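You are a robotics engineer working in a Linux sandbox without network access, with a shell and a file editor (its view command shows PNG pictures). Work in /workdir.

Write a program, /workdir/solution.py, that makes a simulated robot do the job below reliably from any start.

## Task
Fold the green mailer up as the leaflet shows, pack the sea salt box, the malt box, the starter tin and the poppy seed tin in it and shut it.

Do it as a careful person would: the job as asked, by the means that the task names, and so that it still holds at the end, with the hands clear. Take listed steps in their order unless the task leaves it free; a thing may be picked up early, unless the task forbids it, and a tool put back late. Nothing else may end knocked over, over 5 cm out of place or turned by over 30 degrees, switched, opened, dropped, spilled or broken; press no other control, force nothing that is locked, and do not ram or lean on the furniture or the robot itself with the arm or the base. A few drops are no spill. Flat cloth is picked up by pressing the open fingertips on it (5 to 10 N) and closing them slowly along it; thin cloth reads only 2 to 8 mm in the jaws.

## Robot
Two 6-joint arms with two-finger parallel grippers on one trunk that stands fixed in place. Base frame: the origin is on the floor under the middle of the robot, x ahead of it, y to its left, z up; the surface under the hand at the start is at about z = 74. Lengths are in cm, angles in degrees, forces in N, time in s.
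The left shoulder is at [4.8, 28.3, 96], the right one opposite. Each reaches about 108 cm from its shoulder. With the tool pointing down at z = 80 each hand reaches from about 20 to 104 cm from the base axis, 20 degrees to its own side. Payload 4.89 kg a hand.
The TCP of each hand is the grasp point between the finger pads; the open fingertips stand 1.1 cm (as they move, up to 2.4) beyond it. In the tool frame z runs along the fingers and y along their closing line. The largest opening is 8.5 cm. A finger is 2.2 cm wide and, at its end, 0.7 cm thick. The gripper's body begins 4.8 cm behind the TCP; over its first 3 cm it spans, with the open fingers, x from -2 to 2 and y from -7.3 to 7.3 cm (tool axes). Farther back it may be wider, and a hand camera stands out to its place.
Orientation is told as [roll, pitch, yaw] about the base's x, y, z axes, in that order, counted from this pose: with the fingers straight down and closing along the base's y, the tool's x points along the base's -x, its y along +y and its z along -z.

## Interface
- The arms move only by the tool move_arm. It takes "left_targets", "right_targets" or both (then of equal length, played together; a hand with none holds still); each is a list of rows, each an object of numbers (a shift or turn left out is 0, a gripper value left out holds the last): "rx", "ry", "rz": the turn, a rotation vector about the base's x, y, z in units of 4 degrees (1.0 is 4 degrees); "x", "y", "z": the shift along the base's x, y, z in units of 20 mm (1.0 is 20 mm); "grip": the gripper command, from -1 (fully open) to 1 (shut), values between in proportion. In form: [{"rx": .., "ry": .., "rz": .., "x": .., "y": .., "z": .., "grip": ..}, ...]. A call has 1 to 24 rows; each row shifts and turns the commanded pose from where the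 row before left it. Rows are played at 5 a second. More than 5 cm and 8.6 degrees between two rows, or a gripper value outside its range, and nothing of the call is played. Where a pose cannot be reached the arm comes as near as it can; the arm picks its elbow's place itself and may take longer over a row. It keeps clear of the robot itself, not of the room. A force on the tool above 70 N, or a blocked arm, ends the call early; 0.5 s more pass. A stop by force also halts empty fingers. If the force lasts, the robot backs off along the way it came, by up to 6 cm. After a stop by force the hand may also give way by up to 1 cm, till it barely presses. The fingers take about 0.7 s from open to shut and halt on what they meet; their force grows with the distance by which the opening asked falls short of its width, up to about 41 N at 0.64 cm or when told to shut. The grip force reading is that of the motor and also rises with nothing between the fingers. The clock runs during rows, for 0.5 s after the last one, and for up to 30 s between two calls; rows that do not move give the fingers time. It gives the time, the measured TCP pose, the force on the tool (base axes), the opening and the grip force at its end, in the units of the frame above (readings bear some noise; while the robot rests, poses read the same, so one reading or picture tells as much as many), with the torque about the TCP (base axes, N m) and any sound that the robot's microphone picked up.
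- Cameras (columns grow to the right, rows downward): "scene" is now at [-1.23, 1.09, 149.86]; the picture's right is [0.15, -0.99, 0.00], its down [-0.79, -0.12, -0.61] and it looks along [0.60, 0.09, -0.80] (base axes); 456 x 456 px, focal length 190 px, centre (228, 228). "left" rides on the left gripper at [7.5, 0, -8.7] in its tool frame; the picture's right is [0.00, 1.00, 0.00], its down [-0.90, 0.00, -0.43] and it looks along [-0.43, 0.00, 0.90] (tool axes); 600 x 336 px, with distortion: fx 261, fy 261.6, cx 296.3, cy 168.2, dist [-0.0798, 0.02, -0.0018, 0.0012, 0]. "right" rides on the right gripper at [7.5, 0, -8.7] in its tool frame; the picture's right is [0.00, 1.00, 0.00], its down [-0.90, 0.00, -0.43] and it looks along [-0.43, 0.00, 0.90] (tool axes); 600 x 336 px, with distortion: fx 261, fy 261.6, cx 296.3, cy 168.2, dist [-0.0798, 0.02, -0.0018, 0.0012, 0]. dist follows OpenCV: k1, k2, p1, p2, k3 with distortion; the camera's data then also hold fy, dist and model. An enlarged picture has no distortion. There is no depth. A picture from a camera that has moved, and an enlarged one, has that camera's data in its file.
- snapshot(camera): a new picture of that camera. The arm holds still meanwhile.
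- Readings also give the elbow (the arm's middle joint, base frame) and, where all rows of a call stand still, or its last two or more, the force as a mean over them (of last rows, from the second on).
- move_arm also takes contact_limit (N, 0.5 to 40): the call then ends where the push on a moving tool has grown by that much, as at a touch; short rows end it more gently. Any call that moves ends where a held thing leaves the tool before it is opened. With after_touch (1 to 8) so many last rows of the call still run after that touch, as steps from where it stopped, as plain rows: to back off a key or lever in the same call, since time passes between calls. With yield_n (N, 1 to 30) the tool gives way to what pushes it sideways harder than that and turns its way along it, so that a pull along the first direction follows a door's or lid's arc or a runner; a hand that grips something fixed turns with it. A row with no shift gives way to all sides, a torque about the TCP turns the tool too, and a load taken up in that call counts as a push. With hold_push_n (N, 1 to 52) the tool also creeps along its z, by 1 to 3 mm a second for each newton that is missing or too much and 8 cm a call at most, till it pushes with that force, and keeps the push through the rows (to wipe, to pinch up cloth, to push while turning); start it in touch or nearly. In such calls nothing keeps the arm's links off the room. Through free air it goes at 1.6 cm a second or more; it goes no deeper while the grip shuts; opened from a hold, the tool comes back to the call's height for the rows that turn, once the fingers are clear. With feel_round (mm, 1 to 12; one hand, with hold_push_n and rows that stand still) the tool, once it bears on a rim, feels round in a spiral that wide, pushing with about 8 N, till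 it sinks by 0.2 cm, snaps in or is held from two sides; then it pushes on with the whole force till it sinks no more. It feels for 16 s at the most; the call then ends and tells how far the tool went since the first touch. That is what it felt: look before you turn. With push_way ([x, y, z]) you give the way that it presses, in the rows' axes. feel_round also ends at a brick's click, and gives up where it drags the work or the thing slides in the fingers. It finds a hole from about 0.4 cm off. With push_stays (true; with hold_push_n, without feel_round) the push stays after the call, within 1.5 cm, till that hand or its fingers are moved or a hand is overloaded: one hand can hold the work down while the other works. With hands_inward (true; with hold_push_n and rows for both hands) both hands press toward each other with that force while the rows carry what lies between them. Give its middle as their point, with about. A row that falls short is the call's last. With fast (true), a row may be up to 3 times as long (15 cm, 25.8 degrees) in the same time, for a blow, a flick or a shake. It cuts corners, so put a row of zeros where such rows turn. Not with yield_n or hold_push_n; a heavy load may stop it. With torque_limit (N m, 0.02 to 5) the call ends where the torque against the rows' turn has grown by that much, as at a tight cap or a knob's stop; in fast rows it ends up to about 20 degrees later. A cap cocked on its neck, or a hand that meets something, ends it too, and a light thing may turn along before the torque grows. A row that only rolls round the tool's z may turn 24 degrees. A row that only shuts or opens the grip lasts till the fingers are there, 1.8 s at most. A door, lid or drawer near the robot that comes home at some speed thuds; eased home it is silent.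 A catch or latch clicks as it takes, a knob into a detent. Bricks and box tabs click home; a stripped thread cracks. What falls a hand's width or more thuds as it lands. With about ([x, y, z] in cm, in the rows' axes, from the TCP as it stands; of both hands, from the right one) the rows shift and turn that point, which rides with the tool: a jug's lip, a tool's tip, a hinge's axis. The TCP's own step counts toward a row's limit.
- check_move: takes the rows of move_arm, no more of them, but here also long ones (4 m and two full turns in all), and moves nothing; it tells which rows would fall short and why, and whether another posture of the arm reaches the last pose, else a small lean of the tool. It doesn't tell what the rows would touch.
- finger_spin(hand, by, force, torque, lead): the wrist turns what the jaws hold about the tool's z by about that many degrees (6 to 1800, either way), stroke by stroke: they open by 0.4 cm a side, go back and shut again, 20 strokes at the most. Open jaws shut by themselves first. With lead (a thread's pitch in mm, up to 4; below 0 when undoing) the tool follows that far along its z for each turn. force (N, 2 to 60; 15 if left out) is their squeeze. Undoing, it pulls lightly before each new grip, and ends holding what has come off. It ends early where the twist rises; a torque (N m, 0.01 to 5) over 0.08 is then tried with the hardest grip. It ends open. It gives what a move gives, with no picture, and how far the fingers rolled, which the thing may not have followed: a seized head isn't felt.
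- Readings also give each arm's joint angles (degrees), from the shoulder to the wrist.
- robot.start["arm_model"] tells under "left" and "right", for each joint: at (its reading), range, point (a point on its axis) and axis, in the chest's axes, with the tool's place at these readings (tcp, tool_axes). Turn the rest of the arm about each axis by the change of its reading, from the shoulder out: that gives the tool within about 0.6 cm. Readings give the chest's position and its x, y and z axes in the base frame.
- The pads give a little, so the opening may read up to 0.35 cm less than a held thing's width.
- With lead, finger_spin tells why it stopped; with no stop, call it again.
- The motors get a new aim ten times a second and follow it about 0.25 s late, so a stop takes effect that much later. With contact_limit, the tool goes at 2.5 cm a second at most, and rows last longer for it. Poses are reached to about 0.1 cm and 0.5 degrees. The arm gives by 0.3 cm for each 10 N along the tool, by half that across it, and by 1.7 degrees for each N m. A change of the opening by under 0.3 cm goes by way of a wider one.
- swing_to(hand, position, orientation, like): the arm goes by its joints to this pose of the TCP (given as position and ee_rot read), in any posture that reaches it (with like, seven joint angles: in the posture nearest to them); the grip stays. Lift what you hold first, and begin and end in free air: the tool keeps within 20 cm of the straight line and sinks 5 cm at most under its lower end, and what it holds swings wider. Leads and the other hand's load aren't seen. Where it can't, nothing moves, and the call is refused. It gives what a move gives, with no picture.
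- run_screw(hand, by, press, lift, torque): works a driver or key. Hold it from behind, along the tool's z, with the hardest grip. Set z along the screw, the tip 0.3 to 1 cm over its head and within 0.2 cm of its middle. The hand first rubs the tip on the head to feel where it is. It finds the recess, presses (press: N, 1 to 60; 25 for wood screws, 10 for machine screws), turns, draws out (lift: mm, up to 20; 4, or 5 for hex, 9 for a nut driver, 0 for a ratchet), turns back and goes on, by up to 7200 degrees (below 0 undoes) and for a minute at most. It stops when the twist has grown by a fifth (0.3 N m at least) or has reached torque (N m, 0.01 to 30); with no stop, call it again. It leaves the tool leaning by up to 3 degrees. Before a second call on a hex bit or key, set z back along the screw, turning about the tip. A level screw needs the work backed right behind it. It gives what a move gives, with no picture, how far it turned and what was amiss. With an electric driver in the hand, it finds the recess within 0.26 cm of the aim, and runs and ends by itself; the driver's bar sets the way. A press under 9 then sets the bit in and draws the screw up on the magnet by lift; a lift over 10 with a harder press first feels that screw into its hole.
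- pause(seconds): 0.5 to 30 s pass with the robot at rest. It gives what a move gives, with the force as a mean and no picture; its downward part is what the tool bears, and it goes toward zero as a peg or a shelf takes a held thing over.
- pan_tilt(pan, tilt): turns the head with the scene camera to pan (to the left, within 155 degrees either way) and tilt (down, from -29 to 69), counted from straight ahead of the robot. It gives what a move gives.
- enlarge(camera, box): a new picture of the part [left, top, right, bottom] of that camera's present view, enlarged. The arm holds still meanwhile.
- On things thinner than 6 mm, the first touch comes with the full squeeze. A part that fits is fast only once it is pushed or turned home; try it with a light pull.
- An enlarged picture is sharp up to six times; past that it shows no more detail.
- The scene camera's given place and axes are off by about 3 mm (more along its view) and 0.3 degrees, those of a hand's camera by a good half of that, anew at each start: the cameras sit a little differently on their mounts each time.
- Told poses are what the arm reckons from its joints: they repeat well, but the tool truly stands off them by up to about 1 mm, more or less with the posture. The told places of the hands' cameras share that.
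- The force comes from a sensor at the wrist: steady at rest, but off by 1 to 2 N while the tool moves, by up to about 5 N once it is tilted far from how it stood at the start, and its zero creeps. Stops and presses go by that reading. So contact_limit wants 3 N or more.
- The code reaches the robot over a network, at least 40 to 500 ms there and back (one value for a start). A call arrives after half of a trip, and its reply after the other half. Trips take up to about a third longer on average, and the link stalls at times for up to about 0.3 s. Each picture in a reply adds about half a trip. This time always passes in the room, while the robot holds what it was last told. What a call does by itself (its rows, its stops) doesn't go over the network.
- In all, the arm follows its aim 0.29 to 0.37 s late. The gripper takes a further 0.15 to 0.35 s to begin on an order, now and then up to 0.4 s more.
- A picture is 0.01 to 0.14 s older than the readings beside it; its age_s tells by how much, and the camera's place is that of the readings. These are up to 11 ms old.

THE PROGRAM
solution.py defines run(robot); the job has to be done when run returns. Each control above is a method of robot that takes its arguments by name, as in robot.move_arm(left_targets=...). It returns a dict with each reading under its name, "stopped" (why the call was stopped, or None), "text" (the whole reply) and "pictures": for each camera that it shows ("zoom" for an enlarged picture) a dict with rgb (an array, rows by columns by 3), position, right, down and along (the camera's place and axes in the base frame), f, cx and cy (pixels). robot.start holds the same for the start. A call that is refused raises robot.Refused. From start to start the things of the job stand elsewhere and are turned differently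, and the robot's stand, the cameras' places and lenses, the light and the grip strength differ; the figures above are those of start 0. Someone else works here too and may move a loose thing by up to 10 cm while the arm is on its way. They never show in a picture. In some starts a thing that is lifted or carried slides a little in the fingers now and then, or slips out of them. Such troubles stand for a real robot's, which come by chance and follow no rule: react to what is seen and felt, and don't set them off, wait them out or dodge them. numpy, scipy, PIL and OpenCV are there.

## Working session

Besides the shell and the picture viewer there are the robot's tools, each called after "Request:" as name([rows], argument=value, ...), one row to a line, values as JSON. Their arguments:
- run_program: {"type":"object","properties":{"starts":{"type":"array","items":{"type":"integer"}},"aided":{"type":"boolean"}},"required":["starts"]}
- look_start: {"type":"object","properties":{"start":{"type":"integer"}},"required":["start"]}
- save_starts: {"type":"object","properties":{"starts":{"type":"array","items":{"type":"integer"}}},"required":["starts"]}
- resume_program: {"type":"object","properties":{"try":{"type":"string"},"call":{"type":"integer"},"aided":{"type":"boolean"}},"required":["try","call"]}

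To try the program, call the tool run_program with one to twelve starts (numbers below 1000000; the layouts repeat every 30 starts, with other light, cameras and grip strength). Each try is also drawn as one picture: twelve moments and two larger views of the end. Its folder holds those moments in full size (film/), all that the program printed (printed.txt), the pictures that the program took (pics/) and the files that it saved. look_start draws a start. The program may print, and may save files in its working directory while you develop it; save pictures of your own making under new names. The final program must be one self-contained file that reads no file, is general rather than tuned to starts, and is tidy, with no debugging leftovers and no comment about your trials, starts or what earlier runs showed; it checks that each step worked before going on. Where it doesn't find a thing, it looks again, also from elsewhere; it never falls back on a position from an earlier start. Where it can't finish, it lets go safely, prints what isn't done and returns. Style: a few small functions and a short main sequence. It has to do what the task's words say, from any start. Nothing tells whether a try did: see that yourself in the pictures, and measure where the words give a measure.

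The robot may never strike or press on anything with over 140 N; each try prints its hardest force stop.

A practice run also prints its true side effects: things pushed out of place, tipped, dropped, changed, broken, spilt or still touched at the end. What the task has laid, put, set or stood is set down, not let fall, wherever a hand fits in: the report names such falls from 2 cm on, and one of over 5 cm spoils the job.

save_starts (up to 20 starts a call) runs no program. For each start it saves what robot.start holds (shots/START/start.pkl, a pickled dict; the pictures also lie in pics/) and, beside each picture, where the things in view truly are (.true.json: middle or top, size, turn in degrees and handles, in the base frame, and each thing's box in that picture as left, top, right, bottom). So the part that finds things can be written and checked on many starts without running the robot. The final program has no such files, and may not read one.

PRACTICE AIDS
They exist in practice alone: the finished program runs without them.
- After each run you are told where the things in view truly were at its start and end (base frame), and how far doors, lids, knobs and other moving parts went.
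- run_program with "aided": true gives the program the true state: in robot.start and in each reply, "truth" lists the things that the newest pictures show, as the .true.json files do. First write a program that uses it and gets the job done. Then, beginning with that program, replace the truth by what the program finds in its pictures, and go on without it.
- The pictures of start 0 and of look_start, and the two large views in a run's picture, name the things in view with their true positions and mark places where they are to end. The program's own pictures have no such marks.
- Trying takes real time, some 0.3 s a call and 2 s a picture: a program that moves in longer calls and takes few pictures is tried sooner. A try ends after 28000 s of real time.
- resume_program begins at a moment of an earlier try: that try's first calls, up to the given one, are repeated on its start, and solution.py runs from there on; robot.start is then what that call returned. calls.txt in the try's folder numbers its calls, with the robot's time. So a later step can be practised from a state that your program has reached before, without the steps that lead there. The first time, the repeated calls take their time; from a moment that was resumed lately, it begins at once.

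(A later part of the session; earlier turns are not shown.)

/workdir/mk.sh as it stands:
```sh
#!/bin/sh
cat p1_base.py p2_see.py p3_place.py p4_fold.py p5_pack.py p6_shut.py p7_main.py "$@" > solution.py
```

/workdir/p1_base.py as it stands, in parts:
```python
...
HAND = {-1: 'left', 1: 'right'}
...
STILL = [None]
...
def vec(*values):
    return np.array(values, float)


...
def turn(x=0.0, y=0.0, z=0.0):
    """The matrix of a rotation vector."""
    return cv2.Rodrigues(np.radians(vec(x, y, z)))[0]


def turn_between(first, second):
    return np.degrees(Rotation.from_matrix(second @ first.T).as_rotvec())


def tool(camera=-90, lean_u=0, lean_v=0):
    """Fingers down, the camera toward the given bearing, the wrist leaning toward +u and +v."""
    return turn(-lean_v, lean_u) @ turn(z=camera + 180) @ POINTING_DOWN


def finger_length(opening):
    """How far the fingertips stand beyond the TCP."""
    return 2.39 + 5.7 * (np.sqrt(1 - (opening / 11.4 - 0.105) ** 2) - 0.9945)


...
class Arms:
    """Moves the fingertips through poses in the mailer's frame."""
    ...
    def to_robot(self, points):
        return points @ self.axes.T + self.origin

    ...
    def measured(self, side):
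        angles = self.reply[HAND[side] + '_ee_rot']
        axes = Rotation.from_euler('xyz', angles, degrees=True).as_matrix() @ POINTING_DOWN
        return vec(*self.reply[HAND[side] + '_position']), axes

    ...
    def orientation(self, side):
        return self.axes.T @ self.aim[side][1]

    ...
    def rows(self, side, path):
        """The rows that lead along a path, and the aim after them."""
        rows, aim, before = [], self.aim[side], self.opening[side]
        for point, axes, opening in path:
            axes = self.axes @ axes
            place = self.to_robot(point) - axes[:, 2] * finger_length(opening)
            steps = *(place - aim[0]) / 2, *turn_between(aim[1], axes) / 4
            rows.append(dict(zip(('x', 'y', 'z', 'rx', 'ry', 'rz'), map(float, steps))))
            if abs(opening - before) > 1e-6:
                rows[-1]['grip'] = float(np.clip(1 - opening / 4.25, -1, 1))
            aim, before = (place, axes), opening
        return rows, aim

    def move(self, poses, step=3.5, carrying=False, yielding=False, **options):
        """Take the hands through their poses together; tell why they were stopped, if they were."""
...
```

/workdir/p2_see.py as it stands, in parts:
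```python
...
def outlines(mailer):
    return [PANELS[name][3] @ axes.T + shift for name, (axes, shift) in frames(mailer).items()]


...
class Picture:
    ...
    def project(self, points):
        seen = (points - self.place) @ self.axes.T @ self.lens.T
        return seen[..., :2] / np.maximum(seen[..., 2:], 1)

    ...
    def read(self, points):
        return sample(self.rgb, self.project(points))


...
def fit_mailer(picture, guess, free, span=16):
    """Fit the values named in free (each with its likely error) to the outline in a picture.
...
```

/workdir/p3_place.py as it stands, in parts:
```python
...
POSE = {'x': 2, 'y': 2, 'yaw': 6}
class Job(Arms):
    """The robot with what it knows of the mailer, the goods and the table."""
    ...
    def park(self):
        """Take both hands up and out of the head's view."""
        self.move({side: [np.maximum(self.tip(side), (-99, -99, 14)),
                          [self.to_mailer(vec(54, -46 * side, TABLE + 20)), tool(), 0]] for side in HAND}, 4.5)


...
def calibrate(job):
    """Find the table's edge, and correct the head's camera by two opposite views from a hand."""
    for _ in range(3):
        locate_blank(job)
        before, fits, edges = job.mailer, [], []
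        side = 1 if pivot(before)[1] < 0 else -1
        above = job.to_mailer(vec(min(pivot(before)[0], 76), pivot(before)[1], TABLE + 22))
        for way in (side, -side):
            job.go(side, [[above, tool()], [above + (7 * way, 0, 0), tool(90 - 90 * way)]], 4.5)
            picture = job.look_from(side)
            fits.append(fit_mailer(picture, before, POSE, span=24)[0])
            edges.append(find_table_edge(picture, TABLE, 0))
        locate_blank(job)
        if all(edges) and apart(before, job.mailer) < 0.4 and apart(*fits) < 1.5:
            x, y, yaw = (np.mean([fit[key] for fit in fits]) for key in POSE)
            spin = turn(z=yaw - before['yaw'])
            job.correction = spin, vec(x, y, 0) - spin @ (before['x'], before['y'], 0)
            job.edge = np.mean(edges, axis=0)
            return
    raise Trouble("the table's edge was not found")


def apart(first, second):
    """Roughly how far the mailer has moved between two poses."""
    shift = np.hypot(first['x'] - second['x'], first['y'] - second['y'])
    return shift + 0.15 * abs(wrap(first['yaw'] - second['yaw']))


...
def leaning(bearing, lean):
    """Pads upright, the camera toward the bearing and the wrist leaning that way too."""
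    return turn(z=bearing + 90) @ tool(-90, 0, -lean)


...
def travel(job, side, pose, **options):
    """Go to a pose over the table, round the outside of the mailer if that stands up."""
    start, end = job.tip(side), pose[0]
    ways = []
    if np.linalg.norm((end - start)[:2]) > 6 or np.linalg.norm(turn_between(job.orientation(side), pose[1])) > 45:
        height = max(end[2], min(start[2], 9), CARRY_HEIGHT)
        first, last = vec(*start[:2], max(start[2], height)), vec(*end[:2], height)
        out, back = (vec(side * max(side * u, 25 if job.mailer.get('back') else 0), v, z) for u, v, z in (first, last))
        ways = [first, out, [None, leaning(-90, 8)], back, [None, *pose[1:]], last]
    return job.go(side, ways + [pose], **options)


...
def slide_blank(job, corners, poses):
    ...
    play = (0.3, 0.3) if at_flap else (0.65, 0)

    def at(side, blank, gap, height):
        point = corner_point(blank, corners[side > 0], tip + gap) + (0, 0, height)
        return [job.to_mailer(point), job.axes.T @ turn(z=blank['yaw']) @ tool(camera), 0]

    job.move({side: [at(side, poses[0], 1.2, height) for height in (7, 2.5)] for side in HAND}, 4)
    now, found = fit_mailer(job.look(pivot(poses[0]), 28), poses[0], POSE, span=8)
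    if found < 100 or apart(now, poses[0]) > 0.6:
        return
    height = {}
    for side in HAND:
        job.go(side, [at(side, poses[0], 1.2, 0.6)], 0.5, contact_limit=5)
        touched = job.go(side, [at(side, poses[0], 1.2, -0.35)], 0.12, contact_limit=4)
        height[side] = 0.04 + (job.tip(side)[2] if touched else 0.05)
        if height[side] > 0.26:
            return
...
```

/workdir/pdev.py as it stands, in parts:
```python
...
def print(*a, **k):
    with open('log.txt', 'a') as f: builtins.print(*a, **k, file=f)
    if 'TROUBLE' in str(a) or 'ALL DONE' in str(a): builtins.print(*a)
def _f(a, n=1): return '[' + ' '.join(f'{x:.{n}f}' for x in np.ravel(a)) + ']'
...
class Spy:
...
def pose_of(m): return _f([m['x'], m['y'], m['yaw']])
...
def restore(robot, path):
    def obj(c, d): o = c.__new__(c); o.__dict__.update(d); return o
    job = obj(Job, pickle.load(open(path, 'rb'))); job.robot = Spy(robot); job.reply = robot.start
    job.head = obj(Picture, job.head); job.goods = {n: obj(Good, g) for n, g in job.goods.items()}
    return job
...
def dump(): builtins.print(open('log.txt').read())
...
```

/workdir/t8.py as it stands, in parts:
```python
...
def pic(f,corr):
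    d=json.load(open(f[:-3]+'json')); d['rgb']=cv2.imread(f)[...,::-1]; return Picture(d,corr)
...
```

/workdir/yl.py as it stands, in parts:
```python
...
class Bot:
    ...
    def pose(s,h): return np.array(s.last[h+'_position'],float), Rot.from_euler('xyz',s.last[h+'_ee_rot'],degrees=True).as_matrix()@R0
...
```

```bash
cd /workdir && sed -i "s/fits.append(fit_mailer(picture, before, POSE, span=24)\[0\])/fits.append(fit_mailer(picture, before, {**POSE, 'z': 1}, span=24)[0])/" p3_place.py && cat > t11.py <<'E'
exec(open('t8.py').read().split("if __name__")[0])
run='runs/077_start10'; job=restore(R,run+'/job_calibrate.pkl')
fs=sorted(glob.glob(run+'/pics/*zoom.png'))
b=dict(x=79.1,y=5.8,z=74.,yaw=172.7)
p=pic(fs[-5],job.correction); b,fd=fit_mailer(p,b,POSE); print(pose_of(b),fd)
p=pic(fs[-2],job.correction); m,fd=fit_mailer(p,b,POSE,span=8); print(pose_of(m),fd)
im=np.uint8(p.rgb[...,::-1]).copy(); cv2.polylines(im,[np.int32(p.project(c)) for c in outlines(m)],True,(0,0,255),1); cv2.imwrite('/tmp/m.png',im)
E
python3 t11.py
```

```text
[78.9 6.0 173.0] 399
[78.9 6.0 173.1] 317
```

View /tmp/m.png

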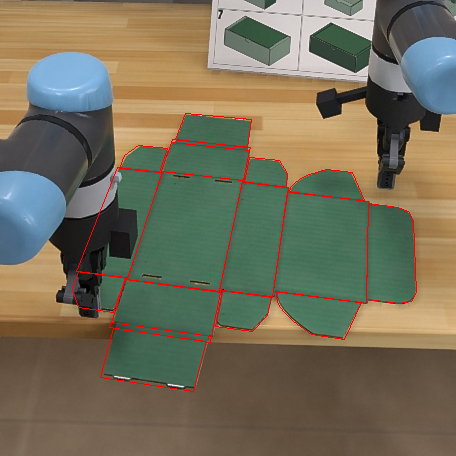

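```bash
cd /workdir && python3 - <<'E'
s=open('p3_place.py').read()
s=s.replace("""        ways = [first, out, [None, leaning(-90, 8)], back, [None, *pose[1:]], last]
""","""        lean = np.degrees(np.arccos(-max(job.orientation(side)[2, 2], pose[1][2, 2], -0.99)))
        ways = [first, out, [None, leaning(-90, lean)], back, [None, *pose[1:]], last]
""")
s=s.replace("apart(now, poses[0]) > 0.6","apart(now, poses[0]) > 0.8")
open('p3_place.py','w').write(s)
E
cat > main.py <<'E'
def run(robot):
    job=Job(Spy(robot))
    def cycles(tag):
        for i in range(6):
            job.park()
            job.move({s:[[vec(17.3*s,-3.3+9*s,h),tool(-90-70*s),0] for h in (7,5.5)] for s in HAND},4)
            job.move({s:[STILL]*3 for s in HAND})
            print(tag,*[_f(job.measured(s)[0]-job.aim[s][0],2)+_f(turn_between(job.aim[s][1],job.measured(s)[1]),1) for s in HAND])
    cycles('plain')
    def rows(self, side, path):
        rows, aim, before = [], self.aim[side], self.opening[side]
        for point, axes, opening in path:
            axes = self.axes @ axes
            place = self.to_robot(point) - axes[:, 2] * finger_length(opening)
            steps = np.round([*(place - aim[0]) / 2, *turn_between(aim[1], axes) / 4],2)
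            rows.append(dict(zip(('x', 'y', 'z', 'rx', 'ry', 'rz'), map(float, steps))))
            if abs(opening - before) > 1e-6:
                rows[-1]['grip'] = float(np.clip(1 - opening / 4.25, -1, 1))
            aim, before = (aim[0]+2*steps[:3], turn(*4*steps[3:])@aim[1]), opening
        return rows, aim
    Arms.rows=rows
    cycles('round'); dump()
E
./mk.sh pdev.py main.py
```

```text
(no output)
```

Request:
resume_program(try="077_start10", call=2, aided=true)

```text
start 10: the program ran to its end; ended at 103 s after 37 calls; force stops 0; side effects: none; picture: runs/078_start10/film.png
truly, at the start (base frame, cm): green mailer middle [85.6, 6.6, 74.1], turned 125.0 degrees; sea salt box middle [93.9, 28.1, 74.9], turned 15.0 degrees; green mailer inside top [85.3, 6.4, 74.3], turned 125.0 degrees; malt box middle [96.2, -38.6, 74.9], turned -29.0 degrees; starter tin middle [76.7, 33.5, 74.9], turned -53.0 degrees; poppy seed tin middle [82.2, -42.7, 74.9], turned -77.0 degrees; green mailer left lid wing middle [78.0, -11.6, 74.1], turned to 0.0 degrees (shut 90.0, open 0.0); green mailer tuck flap middle [65.5, -7.7, 74.1], turned to -0.0 degrees (shut 90.0, open 0.0); green mailer lid middle [72.0, -3.1, 74.1], turned to -0.0 degrees (shut 90.0, open 0.0); green mailer right inner wall middle [74.5, 22.2, 74.1], turned to 0.0 degrees (shut 90.0, open 0.0); green mailer right lid wing middle [65.9, 5.4, 74.1], turned to 0.0 degrees (shut 90.0, open 0.0); green mailer left back ear middle [85.4, -7.5, 74.1], turned to 0.0 degrees (shut 90.0, open 0.0); green mailer right back ear middle [72.2, 11.0, 74.1], turned to 0.0 degrees (shut 90.0, open 0.0); green mailer right wall top middle [76.5, 19.5, 74.1], turned to 0.0 degrees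 (shut 90.0, open 0.0); blue handle middle [75.9, 41.0, 77.0], turned 0.0 degrees; green mailer right outer wall middle [78.4, 16.7, 74.1], turned to -0.0 degrees (shut 90.0, open 0.0)
truly, at the end (base frame, cm): green mailer middle [85.6, 6.6, 74.1], turned 125.0 degrees; sea salt box middle [93.9, 28.1, 74.9], turned 15.0 degrees; green mailer inside top [85.3, 6.4, 74.3], turned 125.0 degrees; malt box middle [96.2, -38.6, 74.9], turned -29.0 degrees; starter tin middle [76.7, 33.5, 74.9], turned -53.0 degrees; poppy seed tin middle [82.2, -42.7, 74.9], turned -77.0 degrees; green mailer left lid wing middle [78.0, -11.6, 74.1], turned to 0.0 degrees (shut 90.0, open 0.0); green mailer left back ear middle [85.4, -7.5, 74.1], turned to 0.0 degrees (shut 90.0, open 0.0); green mailer tuck flap middle [65.5, -7.7, 74.1], turned to -0.0 degrees (shut 90.0, open 0.0); green mailer right lid wing middle [65.9, 5.4, 74.1], turned to 0.0 degrees (shut 90.0, open 0.0); green mailer lid middle [72.0, -3.1, 74.1], turned to -0.0 degrees (shut 90.0, open 0.0); green mailer right back ear middle [72.2, 11.0, 74.1], turned to 0.0 degrees (shut 90.0, open 0.0); green mailer right inner wall middle [74.5, 22.2, 74.1], turned to 0.0 degrees (shut 90.0, open 0.0); green mailer right wall top middle [76.5, 19.5, 74.1], turned to 0.0 degrees (shut 90.0, open 0.0); green mailer back wall middle [78.7, 1.7, 74.1], turned to -0.0 degrees (shut 90.0, open 0.0); green mailer right outer wall middle [78.4, 16.7, 74.1], turned to -0.0 degrees (shut 90.0, open 0.0)
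truly, parts that move: green mailer left lid wing turns from 90 (shut) to 0 (open) degrees: 0 at the start, 0 to 0 on the way, 0 at the end; green mailer tuck flap turns from 90 (shut) to 0 (open) degrees: -0 at the start, -0 to -0 on the way, -0 at the end; green mailer lid turns from 90 (shut) to 0 (open) degrees: -0 at the start, -0 to -0 on the way, -0 at the end; green mailer right inner wall turns from 90 (shut) to 0 (open) degrees: 0 at the start, 0 to 0 on the way, 0 at the end; green mailer right lid wing turns from 90 (shut) to 0 (open) degrees: 0 at the start, 0 to 0 on the way, 0 at the end; green mailer left back ear turns from 90 (shut) to 0 (open) degrees: 0 at the start, 0 to 0 on the way, 0 at the end; green mailer right back ear turns from 90 (shut) to 0 (open) degrees: 0 at the start, 0 to 0 on the way, 0 at the end; green mailer right wall top turns from 90 (shut) to 0 (open) degrees: 0 at the start, 0 to 0 on the way, 0 at the end
plain [-0.01 0.03 0.05][0.1 0.2 -0.0] [-0.05 0.00 -0.07][0.1 0.0 -0.2]
plain [0.01 0.07 0.05][0.1 0.2 0.2] [-0.05 -0.05 -0.01][0.3 0.1 0.1]
plain [-0.03 0.02 0.08][-0.1 0.0 -0.2] [-0.03 0.01 0.03][0.2 0.2 0.2]
plain [0.05 0.01 0.16][-0.1 0.3 -0.1] [0.01 -0.03 0.03][-0.1 0.2 0.0]
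plain [0.04 0.02 0.13][-0.1 0.0 -0.4] [0.01 -0.04 0.07][0.2 0.1 0.1]
plain [0.03 0.07 0.15][-0.0 0.2 -0.2] [0.04 -0.07 0.08][0.1 0.3 0.0]
round [0.04 0.09 0.18][-0.1 0.3 -0.2] [-0.01 -0.08 0.10][0.2 0.1 0.3]
round [0.03 0.05 0.19][0.1 0.4 -0.1] [0.08 -0.03 0.14][-0.1 0.2 0.0]
round [0.02 0.04 0.15][0.2 0.2 -0.1] [0.03 -0.01 0.10][-0.1 0.2 -0.1]
round [0.04 0.05 0.20][-0.2 0.3 -0.1] [-0.01 -0.01 0.08][-0.1 0.1 0.1]
round [0.06 0.10 0.19][-0.2 0.3 -0.4] [-0.01 -0.04 0.11][0.0 0.2 0.2]
round [0.04 0.04 0.19][-0.2 0.4 -0.0] [-0.01 -0.03 0.12][0.2 0.1 -0.1]
```

```bash
cd /workdir && python3 - <<'E'
s=open('p1_base.py').read()
s=s.replace("""            steps = *(place - aim[0]) / 2, *turn_between(aim[1], axes) / 4
""","""            steps = np.round([*(place - aim[0]) / 2, *turn_between(aim[1], axes) / 4], 2)
""")
s=s.replace("aim, before = (place, axes), opening","aim, before = (aim[0] + 2 * steps[:3], turn(*4 * steps[3:]) @ aim[1]), opening")
open('p1_base.py','w').write(s)
E
cat > main.py <<'E'
def run(robot):
    steps(Job(Spy(robot)))
E
./mk.sh pdev.py main.py
```

```text
(no output)
```

Request:
run_program(starts=[10,12,14,15,16,17], aided=true)

```text
start 10: the program ran to its end; ended at 748 s after 332 calls; force stops 0; side effects: none; picture: runs/079_start10/film.png
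truly, at the start (base frame, cm): green mailer middle [85.6, 6.6, 74.1], turned 125.0 degrees; sea salt box middle [93.9, 28.1, 74.9], turned 15.0 degrees; green mailer inside top [85.3, 6.4, 74.3], turned 125.0 degrees; malt box middle [96.2, -38.6, 74.9], turned -29.0 degrees; starter tin middle [76.7, 33.5, 74.9], turned -53.0 degrees; poppy seed tin middle [82.2, -42.7, 74.9], turned -77.0 degrees; green mailer left lid wing middle [78.0, -11.6, 74.1], turned to 0.0 degrees (shut 90.0, open 0.0); green mailer tuck flap middle [65.5, -7.7, 74.1], turned to -0.0 degrees (shut 90.0, open 0.0); green mailer lid middle [72.0, -3.1, 74.1], turned to -0.0 degrees (shut 90.0, open 0.0); green mailer right inner wall middle [74.5, 22.2, 74.1], turned to 0.0 degrees (shut 90.0, open 0.0); green mailer right lid wing middle [65.9, 5.4, 74.1], turned to 0.0 degrees (shut 90.0, open 0.0); green mailer left back ear middle [85.4, -7.5, 74.1], turned to 0.0 degrees (shut 90.0, open 0.0); green mailer right back ear middle [72.2, 11.0, 74.1], turned to 0.0 degrees (shut 90.0, open 0.0); green mailer right wall top middle [76.5, 19.5, 74.1], turned to 0.0 degrees (shut 90.0, open 0.0); blue handle middle [75.9, 41.0, 77.0], turned 0.0 degrees; green mailer right outer wall middle [78.4, 16.7, 74.1], turned to -0.0 degrees (shut 90.0, open 0.0)
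truly, at the end (base frame, cm): green mailer middle [78.7, -1.6, 74.1], turned -97.0 degrees; sea salt box middle [79.3, 1.2, 75.2], turned -8.0 degrees; green mailer inside top [79.1, -1.7, 74.3], turned -97.0 degrees; malt box middle [78.6, -4.5, 75.2], turned -7.0 degrees; starter tin middle [79.1, 1.6, 77.1], turned -121.0 degrees; blue handle middle [75.9, 41.0, 77.0], turned 0.0 degrees; green mailer left wall top middle [79.8, 7.3, 80.3], turned to 80.7 degrees (shut 90.0, open 0.0); green mailer right wall top middle [77.5, -10.6, 80.3], turned to 81.4 degrees (shut 90.0, open 0.0); red handle middle [85.9, 40.0, 77.0], turned 0.0 degrees; green mailer right front ear middle [74.1, -10.1, 77.3], turned to 89.7 degrees (shut 90.0, open 0.0); green mailer left front ear middle [76.4, 7.7, 77.3], turned to 89.6 degrees (shut 90.0, open 0.0); green mailer left outer wall middle [79.9, 7.6, 77.2], turned to 89.6 degrees (shut 90.0, open 0.0); green mailer right outer wall middle [77.4, -10.9, 77.2], turned to 89.6 degrees (shut 90.0, open 0.0); green mailer left inner wall middle [79.8, 6.9, 77.4], turned to 98.6 degrees (shut 90.0, open 0.0); green mailer right inner wall middle [77.5, -10.2, 77.4], turned to 97.8 degrees (shut 90.0, open 0.0); green mailer left lid wing middle [79.8, 6.5, 77.8], turned to 89.0 degrees (shut 90.0, open 0.0)
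truly, parts that move: green mailer left lid wing turns from 90 (shut) to 0 (open) degrees: 0 at the start, 0 to 162 on the way, 89 at the end; green mailer tuck flap turns from 90 (shut) to 0 (open) degrees: -0 at the start, -0 to 115.5 on the way, 88.1 at the end; green mailer lid turns from 90 (shut) to 0 (open) degrees: -0 at the start, -4.8 to 91.3 on the way, 91.3 at the end; green mailer right inner wall turns from 90 (shut) to 0 (open) degrees: 0 at the start, 0 to 99.4 on the way, 97.8 at the end; green mailer right lid wing turns from 90 (shut) to 0 (open) degrees: 0 at the start, 0 to 172 on the way, 103.3 at the end; green mailer left back ear turns from 90 (shut) to 0 (open) degrees: 0 at the start, -54.1 to 158.8 on the way, 89.5 at the end; green mailer right back ear turns from 90 (shut) to 0 (open) degrees: 0 at the start, -54.1 to 155.9 on the way, 89.5 at the end; green mailer right wall top turns from 90 (shut) to 0 (open) degrees: 0 at the start, 0 to 81.4 on the way, 81.4 at the end
ALL DONE err [0.01 -0.05] -0.7 | BW=91 FW=83 LBE=90 LFE=90 LIW=99 LLW=89 LOW=90 LWT=81 LID=91 RBE=90 RFE=90 RIW=98 RLW=103 ROW=90 RWT=81 TF=88

start 12: the program ran to its end; ended at 612 s after 395 calls; force stops 0; side effects: none; picture: runs/079_start12/film.png
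truly, at the start (base frame, cm): green mailer middle [75.8, -6.8, 74.1], turned -73.0 degrees; sea salt box middle [90.3, 31.8, 74.9], turned -17.0 degrees; green mailer inside top [76.2, -6.7, 74.3], turned -73.0 degrees; malt box middle [93.1, -22.8, 74.9], turned -101.0 degrees; starter tin middle [86.2, 21.4, 74.9], turned 146.0 degrees; poppy seed tin middle [104.4, -22.3, 74.9], turned 45.0 degrees; green mailer right front ear middle [71.3, -20.1, 74.1], turned to -0.0 degrees (shut 90.0, open 0.0); green mailer right inner wall middle [81.6, -25.0, 74.1], turned to 0.0 degrees (shut 90.0, open 0.0); green mailer right wall top middle [80.6, -21.8, 74.1], turned to 0.0 degrees (shut 90.0, open 0.0); green mailer right outer wall middle [79.6, -18.6, 74.1], turned to -0.0 degrees (shut 90.0, open 0.0); green mailer left inner wall middle [70.1, 11.5, 74.1], turned to 0.0 degrees (shut 90.0, open 0.0); green mailer front wall middle [67.8, -9.3, 74.1], turned to 0.0 degrees (shut 90.0, open 0.0); green mailer right back ear middle [87.2, -15.1, 74.1], turned to 0.0 degrees (shut 90.0, open 0.0); green mailer left wall top middle [71.1, 8.3, 74.1], turned to 0.0 degrees (shut 90.0, open 0.0); green mailer left front ear middle [64.5, 1.6, 74.1], turned to -0.0 degrees (shut 90.0, open 0.0); green mailer left outer wall middle [72.1, 5.1, 74.1], turned to -0.0 degrees (shut 90.0, open 0.0)
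truly, at the end (base frame, cm): green mailer middle [78.2, -3.5, 74.1], turned -99.0 degrees; sea salt box middle [78.8, -0.6, 75.2], turned -10.0 degrees; green mailer inside top [78.6, -3.6, 74.3], turned -99.0 degrees; malt box middle [78.1, -6.4, 75.2], turned 171.0 degrees; starter tin middle [79.2, 0.4, 77.1], turned 130.0 degrees; blue handle middle [75.9, 41.0, 77.0], turned 0.0 degrees; green mailer left wall top middle [79.6, 5.4, 80.2], turned to 93.9 degrees (shut 90.0, open 0.0); green mailer right wall top middle [76.9, -12.4, 80.3], turned to 81.3 degrees (shut 90.0, open 0.0); green mailer left front ear middle [76.3, 5.9, 77.3], turned to 89.4 degrees (shut 90.0, open 0.0); green mailer right front ear middle [73.6, -11.9, 77.3], turned to 89.4 degrees (shut 90.0, open 0.0); green mailer left outer wall middle [79.6, 5.7, 77.2], turned to 89.6 degrees (shut 90.0, open 0.0); red handle middle [85.9, 40.0, 77.0], turned 0.0 degrees; green mailer right outer wall middle [76.8, -12.8, 77.2], turned to 89.6 degrees (shut 90.0, open 0.0); green mailer left inner wall middle [79.5, 5.0, 77.2], turned to 85.4 degrees (shut 90.0, open 0.0); green mailer left lid wing middle [79.5, 4.6, 77.8], turned to 89.0 degrees (shut 90.0, open 0.0); green mailer right inner wall middle [77.0, -12.1, 77.4], turned to 97.9 degrees (shut 90.0, open 0.0)
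truly, parts that move: green mailer right front ear turns from 90 (shut) to 0 (open) degrees: -0 at the start, -0 to 166.1 on the way, 89.4 at the end; green mailer right inner wall turns from 90 (shut) to 0 (open) degrees: 0 at the start, 0 to 108.5 on the way, 97.9 at the end; green mailer right wall top turns from 90 (shut) to 0 (open) degrees: 0 at the start, 0 to 99.1 on the way, 81.3 at the end; green mailer right outer wall turns from 90 (shut) to 0 (open) degrees: -0 at the start, -0 to 90.3 on the way, 89.6 at the end; green mailer left inner wall turns from 90 (shut) to 0 (open) degrees: 0 at the start, 0 to 108.7 on the way, 85.4 at the end; green mailer front wall turns from 90 (shut) to 0 (open) degrees: 0 at the start, -3 to 89.8 on the way, 84.8 at the end; green mailer right back ear turns from 90 (shut) to 0 (open) degrees: 0 at the start, -63.1 to 159.2 on the way, 89.5 at the end; green mailer left wall top turns from 90 (shut) to 0 (open) degrees: 0 at the start, -0.5 to 99 on the way, 93.9 at the end
ALL DONE err [0.07 0.16] 0.1 | BW=91 FW=85 LBE=90 LFE=89 LIW=85 LLW=89 LOW=90 LWT=94 LID=91 RBE=90 RFE=89 RIW=98 RLW=103 ROW=90 RWT=81 TF=88

start 14: the program ran to its end; ended at 495 s after 241 calls; force stops 0; side effects: none; picture: runs/079_start14/film.png
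truly, at the start (base frame, cm): green mailer middle [73.2, 3.8, 74.1], turned -96.0 degrees; sea salt box middle [73.8, 35.1, 74.9], turned -72.0 degrees; green mailer inside top [73.6, 3.7, 74.3], turned -96.0 degrees; malt box middle [73.7, -25.4, 74.9], turned -93.0 degrees; starter tin middle [82.5, 34.7, 74.9], turned 154.0 degrees; poppy seed tin middle [86.1, -33.4, 74.9], turned 165.0 degrees; green mailer left front ear middle [66.2, 16.0, 74.1], turned to -0.0 degrees (shut 90.0, open 0.0); green mailer left inner wall middle [75.3, 22.8, 74.1], turned to 0.0 degrees (shut 90.0, open 0.0); green mailer left wall top middle [75.0, 19.5, 74.1], turned to 0.0 degrees (shut 90.0, open 0.0); green mailer left outer wall middle [74.6, 16.1, 74.1], turned to -0.0 degrees (shut 90.0, open 0.0); green mailer front wall middle [64.9, 4.7, 74.1], turned to 0.0 degrees (shut 90.0, open 0.0); blue handle middle [70.9, 46.0, 77.0], turned 0.0 degrees; green mailer left back ear middle [82.7, 14.2, 74.1], turned to 0.0 degrees (shut 90.0, open 0.0); red handle middle [80.9, 45.0, 77.0], turned 0.0 degrees; green mailer right front ear middle [63.7, -6.6, 74.1], turned to -0.0 degrees (shut 90.0, open 0.0); blue t-shirt middle [74.7, -63.5, 76.2], its own corners (two of the hem, then the upper outer ends) [[79.8, -61.2, 74.3], [74.3, -64.1, 74.2], [71.5, -57.3, 74.1], [79.1, -75.0, 74.1]], the middle of its top edge [70.2, -67.0, 74.2], 22% lying open
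truly, at the end (base frame, cm): green mailer middle [72.1, 0.4, 74.1], turned -90.0 degrees; sea salt box middle [72.2, 3.3, 75.2], turned 0.0 degrees; green mailer inside top [72.5, 0.4, 74.3], turned -90.0 degrees; malt box middle [72.7, -2.3, 75.2], turned -180.0 degrees; starter tin middle [82.5, 34.7, 74.9], turned 154.0 degrees; poppy seed tin middle [86.1, -33.4, 74.9], turned 165.0 degrees; red handle middle [80.9, 45.0, 77.0], turned 0.0 degrees; carrying post middle [91.4, 51.0, 80.8], turned -90.0 degrees; blue handle middle [70.9, 46.0, 77.0], turned 0.0 degrees; green mailer right lid wing middle [77.6, -10.0, 85.5], turned to 1.1 degrees (shut 90.0, open 0.0); green handle middle [79.9, 53.5, 77.0], turned 0.0 degrees; green mailer right wall top middle [72.2, -8.6, 80.3], turned to 81.3 degrees (shut 90.0, open 0.0); small stand middle [91.4, 51.0, 75.3], turned -90.0 degrees; green mailer left lid wing middle [77.4, 10.9, 85.5], turned to 1.0 degrees (shut 90.0, open 0.0); yellow handle middle [69.9, 54.5, 77.0], turned 0.0 degrees; green mailer right outer wall middle [72.2, -9.0, 77.2], turned to 89.6 degrees (shut 90.0, open 0.0)
truly, parts that move: green mailer left front ear turns from 90 (shut) to 0 (open) degrees: -0 at the start, -0 to 166.5 on the way, 89.5 at the end; green mailer left inner wall turns from 90 (shut) to 0 (open) degrees: 0 at the start, 0 to 109.6 on the way, 98.7 at the end; green mailer left wall top turns from 90 (shut) to 0 (open) degrees: 0 at the start, 0 to 80.5 on the way, 80.5 at the end; green mailer left outer wall turns from 90 (shut) to 0 (open) degrees: -0 at the start, -0 to 90.3 on the way, 89.6 at the end; green mailer front wall turns from 90 (shut) to 0 (open) degrees: 0 at the start, -2.9 to 89.8 on the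 way, 89.1 at the end; green mailer left back ear turns from 90 (shut) to 0 (open) degrees: 0 at the start, -52.8 to 156 on the way, 89.5 at the end; green mailer right front ear turns from 90 (shut) to 0 (open) degrees: -0 at the start, -0 to 167.1 on the way, 89.5 at the end; green mailer back wall turns from 90 (shut) to 0 (open) degrees: -0 at the start, -0.3 to 156 on the way, 89.3 at the end
485s #236 TROUBLE the starter tin lies where it cannot be gripped l[-35.0 10.2 4.3] F[-0 -0 -2] w7.1 r[27.0 -8.0 14.0] F[-1 0 -0] w0.0

start 15: the program ran to its end; ended at 608 s after 301 calls; force stops 0; side effects: none; picture: runs/079_start15/film.png
truly, at the start (base frame, cm): green mailer middle [74.9, -10.8, 74.1], turned -111.0 degrees; sea salt box middle [85.9, 18.6, 74.9], turned 160.0 degrees; green mailer inside top [75.3, -10.9, 74.3], turned -111.0 degrees; malt box middle [73.2, -38.1, 74.9], turned 157.0 degrees; starter tin middle [69.2, 27.4, 74.9], turned -33.0 degrees; poppy seed tin middle [101.4, -38.0, 74.9], turned 55.0 degrees; green mailer right inner wall middle [68.1, -28.6, 74.1], turned to 0.0 degrees (shut 90.0, open 0.0); green mailer right wall top middle [69.3, -25.5, 74.1], turned to 0.0 degrees (shut 90.0, open 0.0); green mailer right outer wall middle [70.5, -22.3, 74.1], turned to -0.0 degrees (shut 90.0, open 0.0); green mailer right back ear middle [78.6, -24.3, 74.1], turned to 0.0 degrees (shut 90.0, open 0.0); green mailer left front ear middle [71.2, 2.8, 74.1], turned to -0.0 degrees (shut 90.0, open 0.0); green mailer right front ear middle [63.1, -18.4, 74.1], turned to -0.0 degrees (shut 90.0, open 0.0); green mailer right lid wing middle [86.9, -26.5, 74.1], turned to 0.0 degrees (shut 90.0, open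 0.0); green mailer front wall middle [67.0, -7.8, 74.1], turned to 0.0 degrees (shut 90.0, open 0.0); green mailer back wall middle [82.8, -13.8, 74.1], turned to -0.0 degrees (shut 90.0, open 0.0); green mailer left outer wall middle [79.3, 0.8, 74.1], turned to -0.0 degrees (shut 90.0, open 0.0)
truly, at the end (base frame, cm): green mailer middle [73.7, -7.2, 74.1], turned -94.0 degrees; sea salt box middle [74.5, -4.3, 75.2], turned 177.0 degrees; green mailer inside top [74.1, -7.2, 74.3], turned -94.0 degrees; malt box middle [73.9, -10.2, 75.2], turned 176.0 degrees; starter tin middle [74.4, -4.0, 77.1], turned -71.0 degrees; blue handle middle [70.9, 36.0, 77.0], turned 0.0 degrees; green mailer left wall top middle [74.4, 1.8, 80.2], turned to 93.9 degrees (shut 90.0, open 0.0); green mailer right wall top middle [73.0, -16.2, 80.3], turned to 81.6 degrees (shut 90.0, open 0.0); green mailer left front ear middle [71.1, 2.0, 77.3], turned to 89.4 degrees (shut 90.0, open 0.0); green mailer right front ear middle [69.7, -15.9, 77.3], turned to 89.4 degrees (shut 90.0, open 0.0); green mailer left outer wall middle [74.4, 2.1, 77.2], turned to 89.6 degrees (shut 90.0, open 0.0); green mailer right outer wall middle [73.0, -16.5, 77.2], turned to 89.6 degrees (shut 90.0, open 0.0); red handle middle [80.9, 35.0, 77.0], turned 0.0 degrees; green mailer left inner wall middle [74.4, 1.4, 77.2], turned to 85.4 degrees (shut 90.0, open 0.0); green mailer left lid wing middle [74.4, 1.0, 77.8], turned to 89.0 degrees (shut 90.0, open 0.0); green mailer right inner wall middle [73.1, -15.8, 77.4], turned to 97.7 degrees (shut 90.0, open 0.0)
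truly, parts that move: green mailer right inner wall turns from 90 (shut) to 0 (open) degrees: 0 at the start, 0 to 109.5 on the way, 97.7 at the end; green mailer right wall top turns from 90 (shut) to 0 (open) degrees: 0 at the start, 0 to 98.4 on the way, 81.6 at the end; green mailer right outer wall turns from 90 (shut) to 0 (open) degrees: -0 at the start, -0 to 90 on the way, 89.6 at the end; green mailer right back ear turns from 90 (shut) to 0 (open) degrees: 0 at the start, -53.4 to 157.5 on the way, 89.5 at the end; green mailer left front ear turns from 90 (shut) to 0 (open) degrees: -0 at the start, -0 to 168.2 on the way, 89.4 at the end; green mailer right front ear turns from 90 (shut) to 0 (open) degrees: -0 at the start, -0 to 165.5 on the way, 89.4 at the end; green mailer right lid wing turns from 90 (shut) to 0 (open) degrees: 0 at the start, 0 to 172 on the way, 103.2 at the end; green mailer front wall turns from 90 (shut) to 0 (open) degrees: 0 at the start, -3 to 89.8 on the way, 84.7 at the end
ALL DONE err [0.06 0.05] -0.4 | BW=91 FW=85 LBE=90 LFE=89 LIW=85 LLW=89 LOW=90 LWT=94 LID=91 RBE=90 RFE=89 RIW=98 RLW=103 ROW=90 RWT=82 TF=88

start 16: the program ran to its end; ended at 657 s after 299 calls; force stops 0; side effects: none; picture: runs/079_start16/film.png
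truly, at the start (base frame, cm): green mailer middle [73.5, -5.9, 74.1], turned -101.0 degrees; sea salt box middle [95.0, 10.8, 74.9], turned -88.0 degrees; green mailer inside top [73.9, -5.9, 74.3], turned -101.0 degrees; malt box middle [68.9, -39.8, 74.9], turned -65.0 degrees; starter tin middle [91.8, 27.3, 74.9], turned -77.0 degrees; poppy seed tin middle [92.5, -35.3, 74.9], turned 49.0 degrees; green mailer left front ear middle [67.4, 6.9, 74.1], turned to -0.0 degrees (shut 90.0, open 0.0); blue handle middle [70.9, 36.0, 77.0], turned 0.0 degrees; green mailer left inner wall middle [77.0, 12.9, 74.1], turned to 0.0 degrees (shut 90.0, open 0.0); green mailer left wall top middle [76.4, 9.7, 74.1], turned to 0.0 degrees (shut 90.0, open 0.0); green mailer left outer wall middle [75.8, 6.3, 74.1], turned to -0.0 degrees (shut 90.0, open 0.0); green mailer front wall middle [65.2, -4.3, 74.1], turned to 0.0 degrees (shut 90.0, open 0.0); green mailer right inner wall middle [70.0, -24.6, 74.1], turned to 0.0 degrees (shut 90.0, open 0.0); green mailer right front ear middle [63.2, -15.5, 74.1], turned to -0.0 degrees (shut 90.0, open 0.0); yellow handle middle [69.9, 44.5, 77.0], turned 0.0 degrees; green mailer right wall top middle [70.6, -21.4, 74.1], turned to 0.0 degrees (shut 90.0, open 0.0)
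truly, at the end (base frame, cm): green mailer middle [72.9, -6.2, 74.1], turned -96.0 degrees; sea salt box middle [73.1, -3.3, 75.2], turned -7.0 degrees; green mailer inside top [73.3, -6.2, 74.3], turned -96.0 degrees; malt box middle [72.9, -9.0, 75.2], turned -6.0 degrees; starter tin middle [73.2, -2.7, 77.1], turned -85.0 degrees; poppy seed tin middle [72.5, -9.4, 77.1], turned 43.0 degrees; blue handle middle [70.9, 36.0, 77.0], turned 0.0 degrees; green mailer left wall top middle [73.9, 2.8, 80.3], turned to 81.6 degrees (shut 90.0, open 0.0); green mailer right wall top middle [71.8, -15.1, 80.3], turned to 80.8 degrees (shut 90.0, open 0.0); green mailer left front ear middle [70.5, 3.2, 77.3], turned to 89.7 degrees (shut 90.0, open 0.0); green mailer right front ear middle [68.5, -14.7, 77.3], turned to 89.5 degrees (shut 90.0, open 0.0); red handle middle [80.9, 35.0, 77.0], turned 0.0 degrees; green mailer left outer wall middle [73.9, 3.1, 77.2], turned to 89.6 degrees (shut 90.0, open 0.0); green mailer right outer wall middle [71.8, -15.4, 77.2], turned to 89.6 degrees (shut 90.0, open 0.0); green mailer left inner wall middle [73.8, 2.4, 77.4], turned to 97.7 degrees (shut 90.0, open 0.0); green mailer right inner wall middle [71.9, -14.7, 77.4], turned to 98.4 degrees (shut 90.0, open 0.0)
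truly, parts that move: green mailer left front ear turns from 90 (shut) to 0 (open) degrees: -0 at the start, -0 to 169 on the way, 89.7 at the end; green mailer left inner wall turns from 90 (shut) to 0 (open) degrees: 0 at the start, 0 to 109.1 on the way, 97.7 at the end; green mailer left wall top turns from 90 (shut) to 0 (open) degrees: 0 at the start, -0.6 to 99.1 on the way, 81.6 at the end; green mailer left outer wall turns from 90 (shut) to 0 (open) degrees: -0 at the start, -0 to 90.3 on the way, 89.6 at the end; green mailer front wall turns from 90 (shut) to 0 (open) degrees: 0 at the start, -2.8 to 89.9 on the way, 82.9 at the end; green mailer right inner wall turns from 90 (shut) to 0 (open) degrees: 0 at the start, 0 to 109.6 on the way, 98.4 at the end; green mailer right front ear turns from 90 (shut) to 0 (open) degrees: -0 at the start, -0 to 168.1 on the way, 89.5 at the end; green mailer right wall top turns from 90 (shut) to 0 (open) degrees: 0 at the start, 0 to 99.3 on the way, 80.8 at the end
ALL DONE err [-0.04 -0.01] -0.7 | BW=91 FW=83 LBE=90 LFE=90 LIW=98 LLW=89 LOW=90 LWT=82 LID=91 RBE=90 RFE=90 RIW=98 RLW=103 ROW=90 RWT=81 TF=88

start 17: the program ran to its end; ended at 550 s after 286 calls; force stops 0; side effects: none; picture: runs/079_start17/film.png
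truly, at the start (base frame, cm): green mailer middle [72.4, -7.9, 74.1], turned -62.0 degrees; sea salt box middle [84.9, 20.6, 74.9], turned 119.0 degrees; green mailer inside top [72.7, -7.7, 74.3], turned -62.0 degrees; malt box middle [98.4, -26.7, 74.9], turned -133.0 degrees; starter tin middle [73.3, 24.3, 74.9], turned -1.0 degrees; poppy seed tin middle [74.2, -36.5, 74.9], turned -15.0 degrees; blue handle middle [70.9, 36.0, 77.0], turned 0.0 degrees; green mailer right front ear middle [70.3, -21.8, 74.1], turned to -0.0 degrees (shut 90.0, open 0.0); yellow handle middle [69.9, 44.5, 77.0], turned 0.0 degrees; red handle middle [80.9, 35.0, 77.0], turned 0.0 degrees; green mailer front wall middle [64.9, -11.8, 74.1], turned to 0.0 degrees (shut 90.0, open 0.0); green mailer left inner wall middle [63.5, 9.0, 74.1], turned to 0.0 degrees (shut 90.0, open 0.0); green mailer right outer wall middle [78.1, -18.9, 74.1], turned to -0.0 degrees (shut 90.0, open 0.0); green mailer right wall top middle [79.7, -21.9, 74.1], turned to 0.0 degrees (shut 90.0, open 0.0); green mailer left wall top middle [65.0, 6.1, 74.1], turned to 0.0 degrees (shut 90.0, open 0.0); green handle middle [79.9, 43.5, 77.0], turned 0.0 degrees
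truly, at the end (base frame, cm): green mailer middle [73.9, -5.9, 74.1], turned -94.0 degrees; sea salt box middle [74.9, -2.9, 75.2], turned 171.0 degrees; green mailer inside top [74.3, -5.9, 74.3], turned -94.0 degrees; malt box middle [74.0, -8.8, 75.2], turned 177.0 degrees; starter tin middle [75.0, -2.4, 77.1], turned -11.0 degrees; blue handle middle [70.9, 36.0, 77.0], turned 0.0 degrees; green mailer left wall top middle [74.6, 3.1, 80.3], turned to 81.3 degrees (shut 90.0, open 0.0); green mailer right wall top middle [73.2, -14.9, 80.3], turned to 80.8 degrees (shut 90.0, open 0.0); green mailer left front ear middle [71.2, 3.3, 77.3], turned to 89.6 degrees (shut 90.0, open 0.0); red handle middle [80.9, 35.0, 77.0], turned 0.0 degrees; green mailer right front ear middle [69.8, -14.6, 77.3], turned to 89.5 degrees (shut 90.0, open 0.0); green mailer left outer wall middle [74.6, 3.4, 77.2], turned to 89.6 degrees (shut 90.0, open 0.0); green mailer right outer wall middle [73.2, -15.2, 77.2], turned to 89.6 degrees (shut 90.0, open 0.0); green mailer left inner wall middle [74.6, 2.7, 77.4], turned to 98.0 degrees (shut 90.0, open 0.0); green mailer left lid wing middle [74.6, 2.3, 77.8], turned to 89.0 degrees (shut 90.0, open 0.0); green mailer right inner wall middle [73.2, -14.5, 77.4], turned to 98.4 degrees (shut 90.0, open 0.0)
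truly, parts that move: green mailer right front ear turns from 90 (shut) to 0 (open) degrees: -0 at the start, -0 to 165.5 on the way, 89.5 at the end; green mailer front wall turns from 90 (shut) to 0 (open) degrees: 0 at the start, -2.8 to 89.8 on the way, 82.9 at the end; green mailer left inner wall turns from 90 (shut) to 0 (open) degrees: 0 at the start, 0 to 109.9 on the way, 98 at the end; green mailer right outer wall turns from 90 (shut) to 0 (open) degrees: -0 at the start, -0 to 90 on the way, 89.6 at the end; green mailer right wall top turns from 90 (shut) to 0 (open) degrees: 0 at the start, 0 to 98.3 on the way, 80.8 at the end; green mailer left wall top turns from 90 (shut) to 0 (open) degrees: 0 at the start, -0.6 to 98.9 on the way, 81.3 at the end; green mailer right inner wall turns from 90 (shut) to 0 (open) degrees: 0 at the start, 0 to 109 on the way, 98.4 at the end; green mailer right back ear turns from 90 (shut) to 0 (open) degrees: 0 at the start, -67.7 to 158.4 on the way, 89.5 at the end
ALL DONE err [0.13 0.14] -0.7 | BW=91 FW=83 LBE=90 LFE=90 LIW=98 LLW=89 LOW=90 LWT=81 LID=91 RBE=90 RFE=90 RIW=98 RLW=103 ROW=90 RWT=81 TF=88
```

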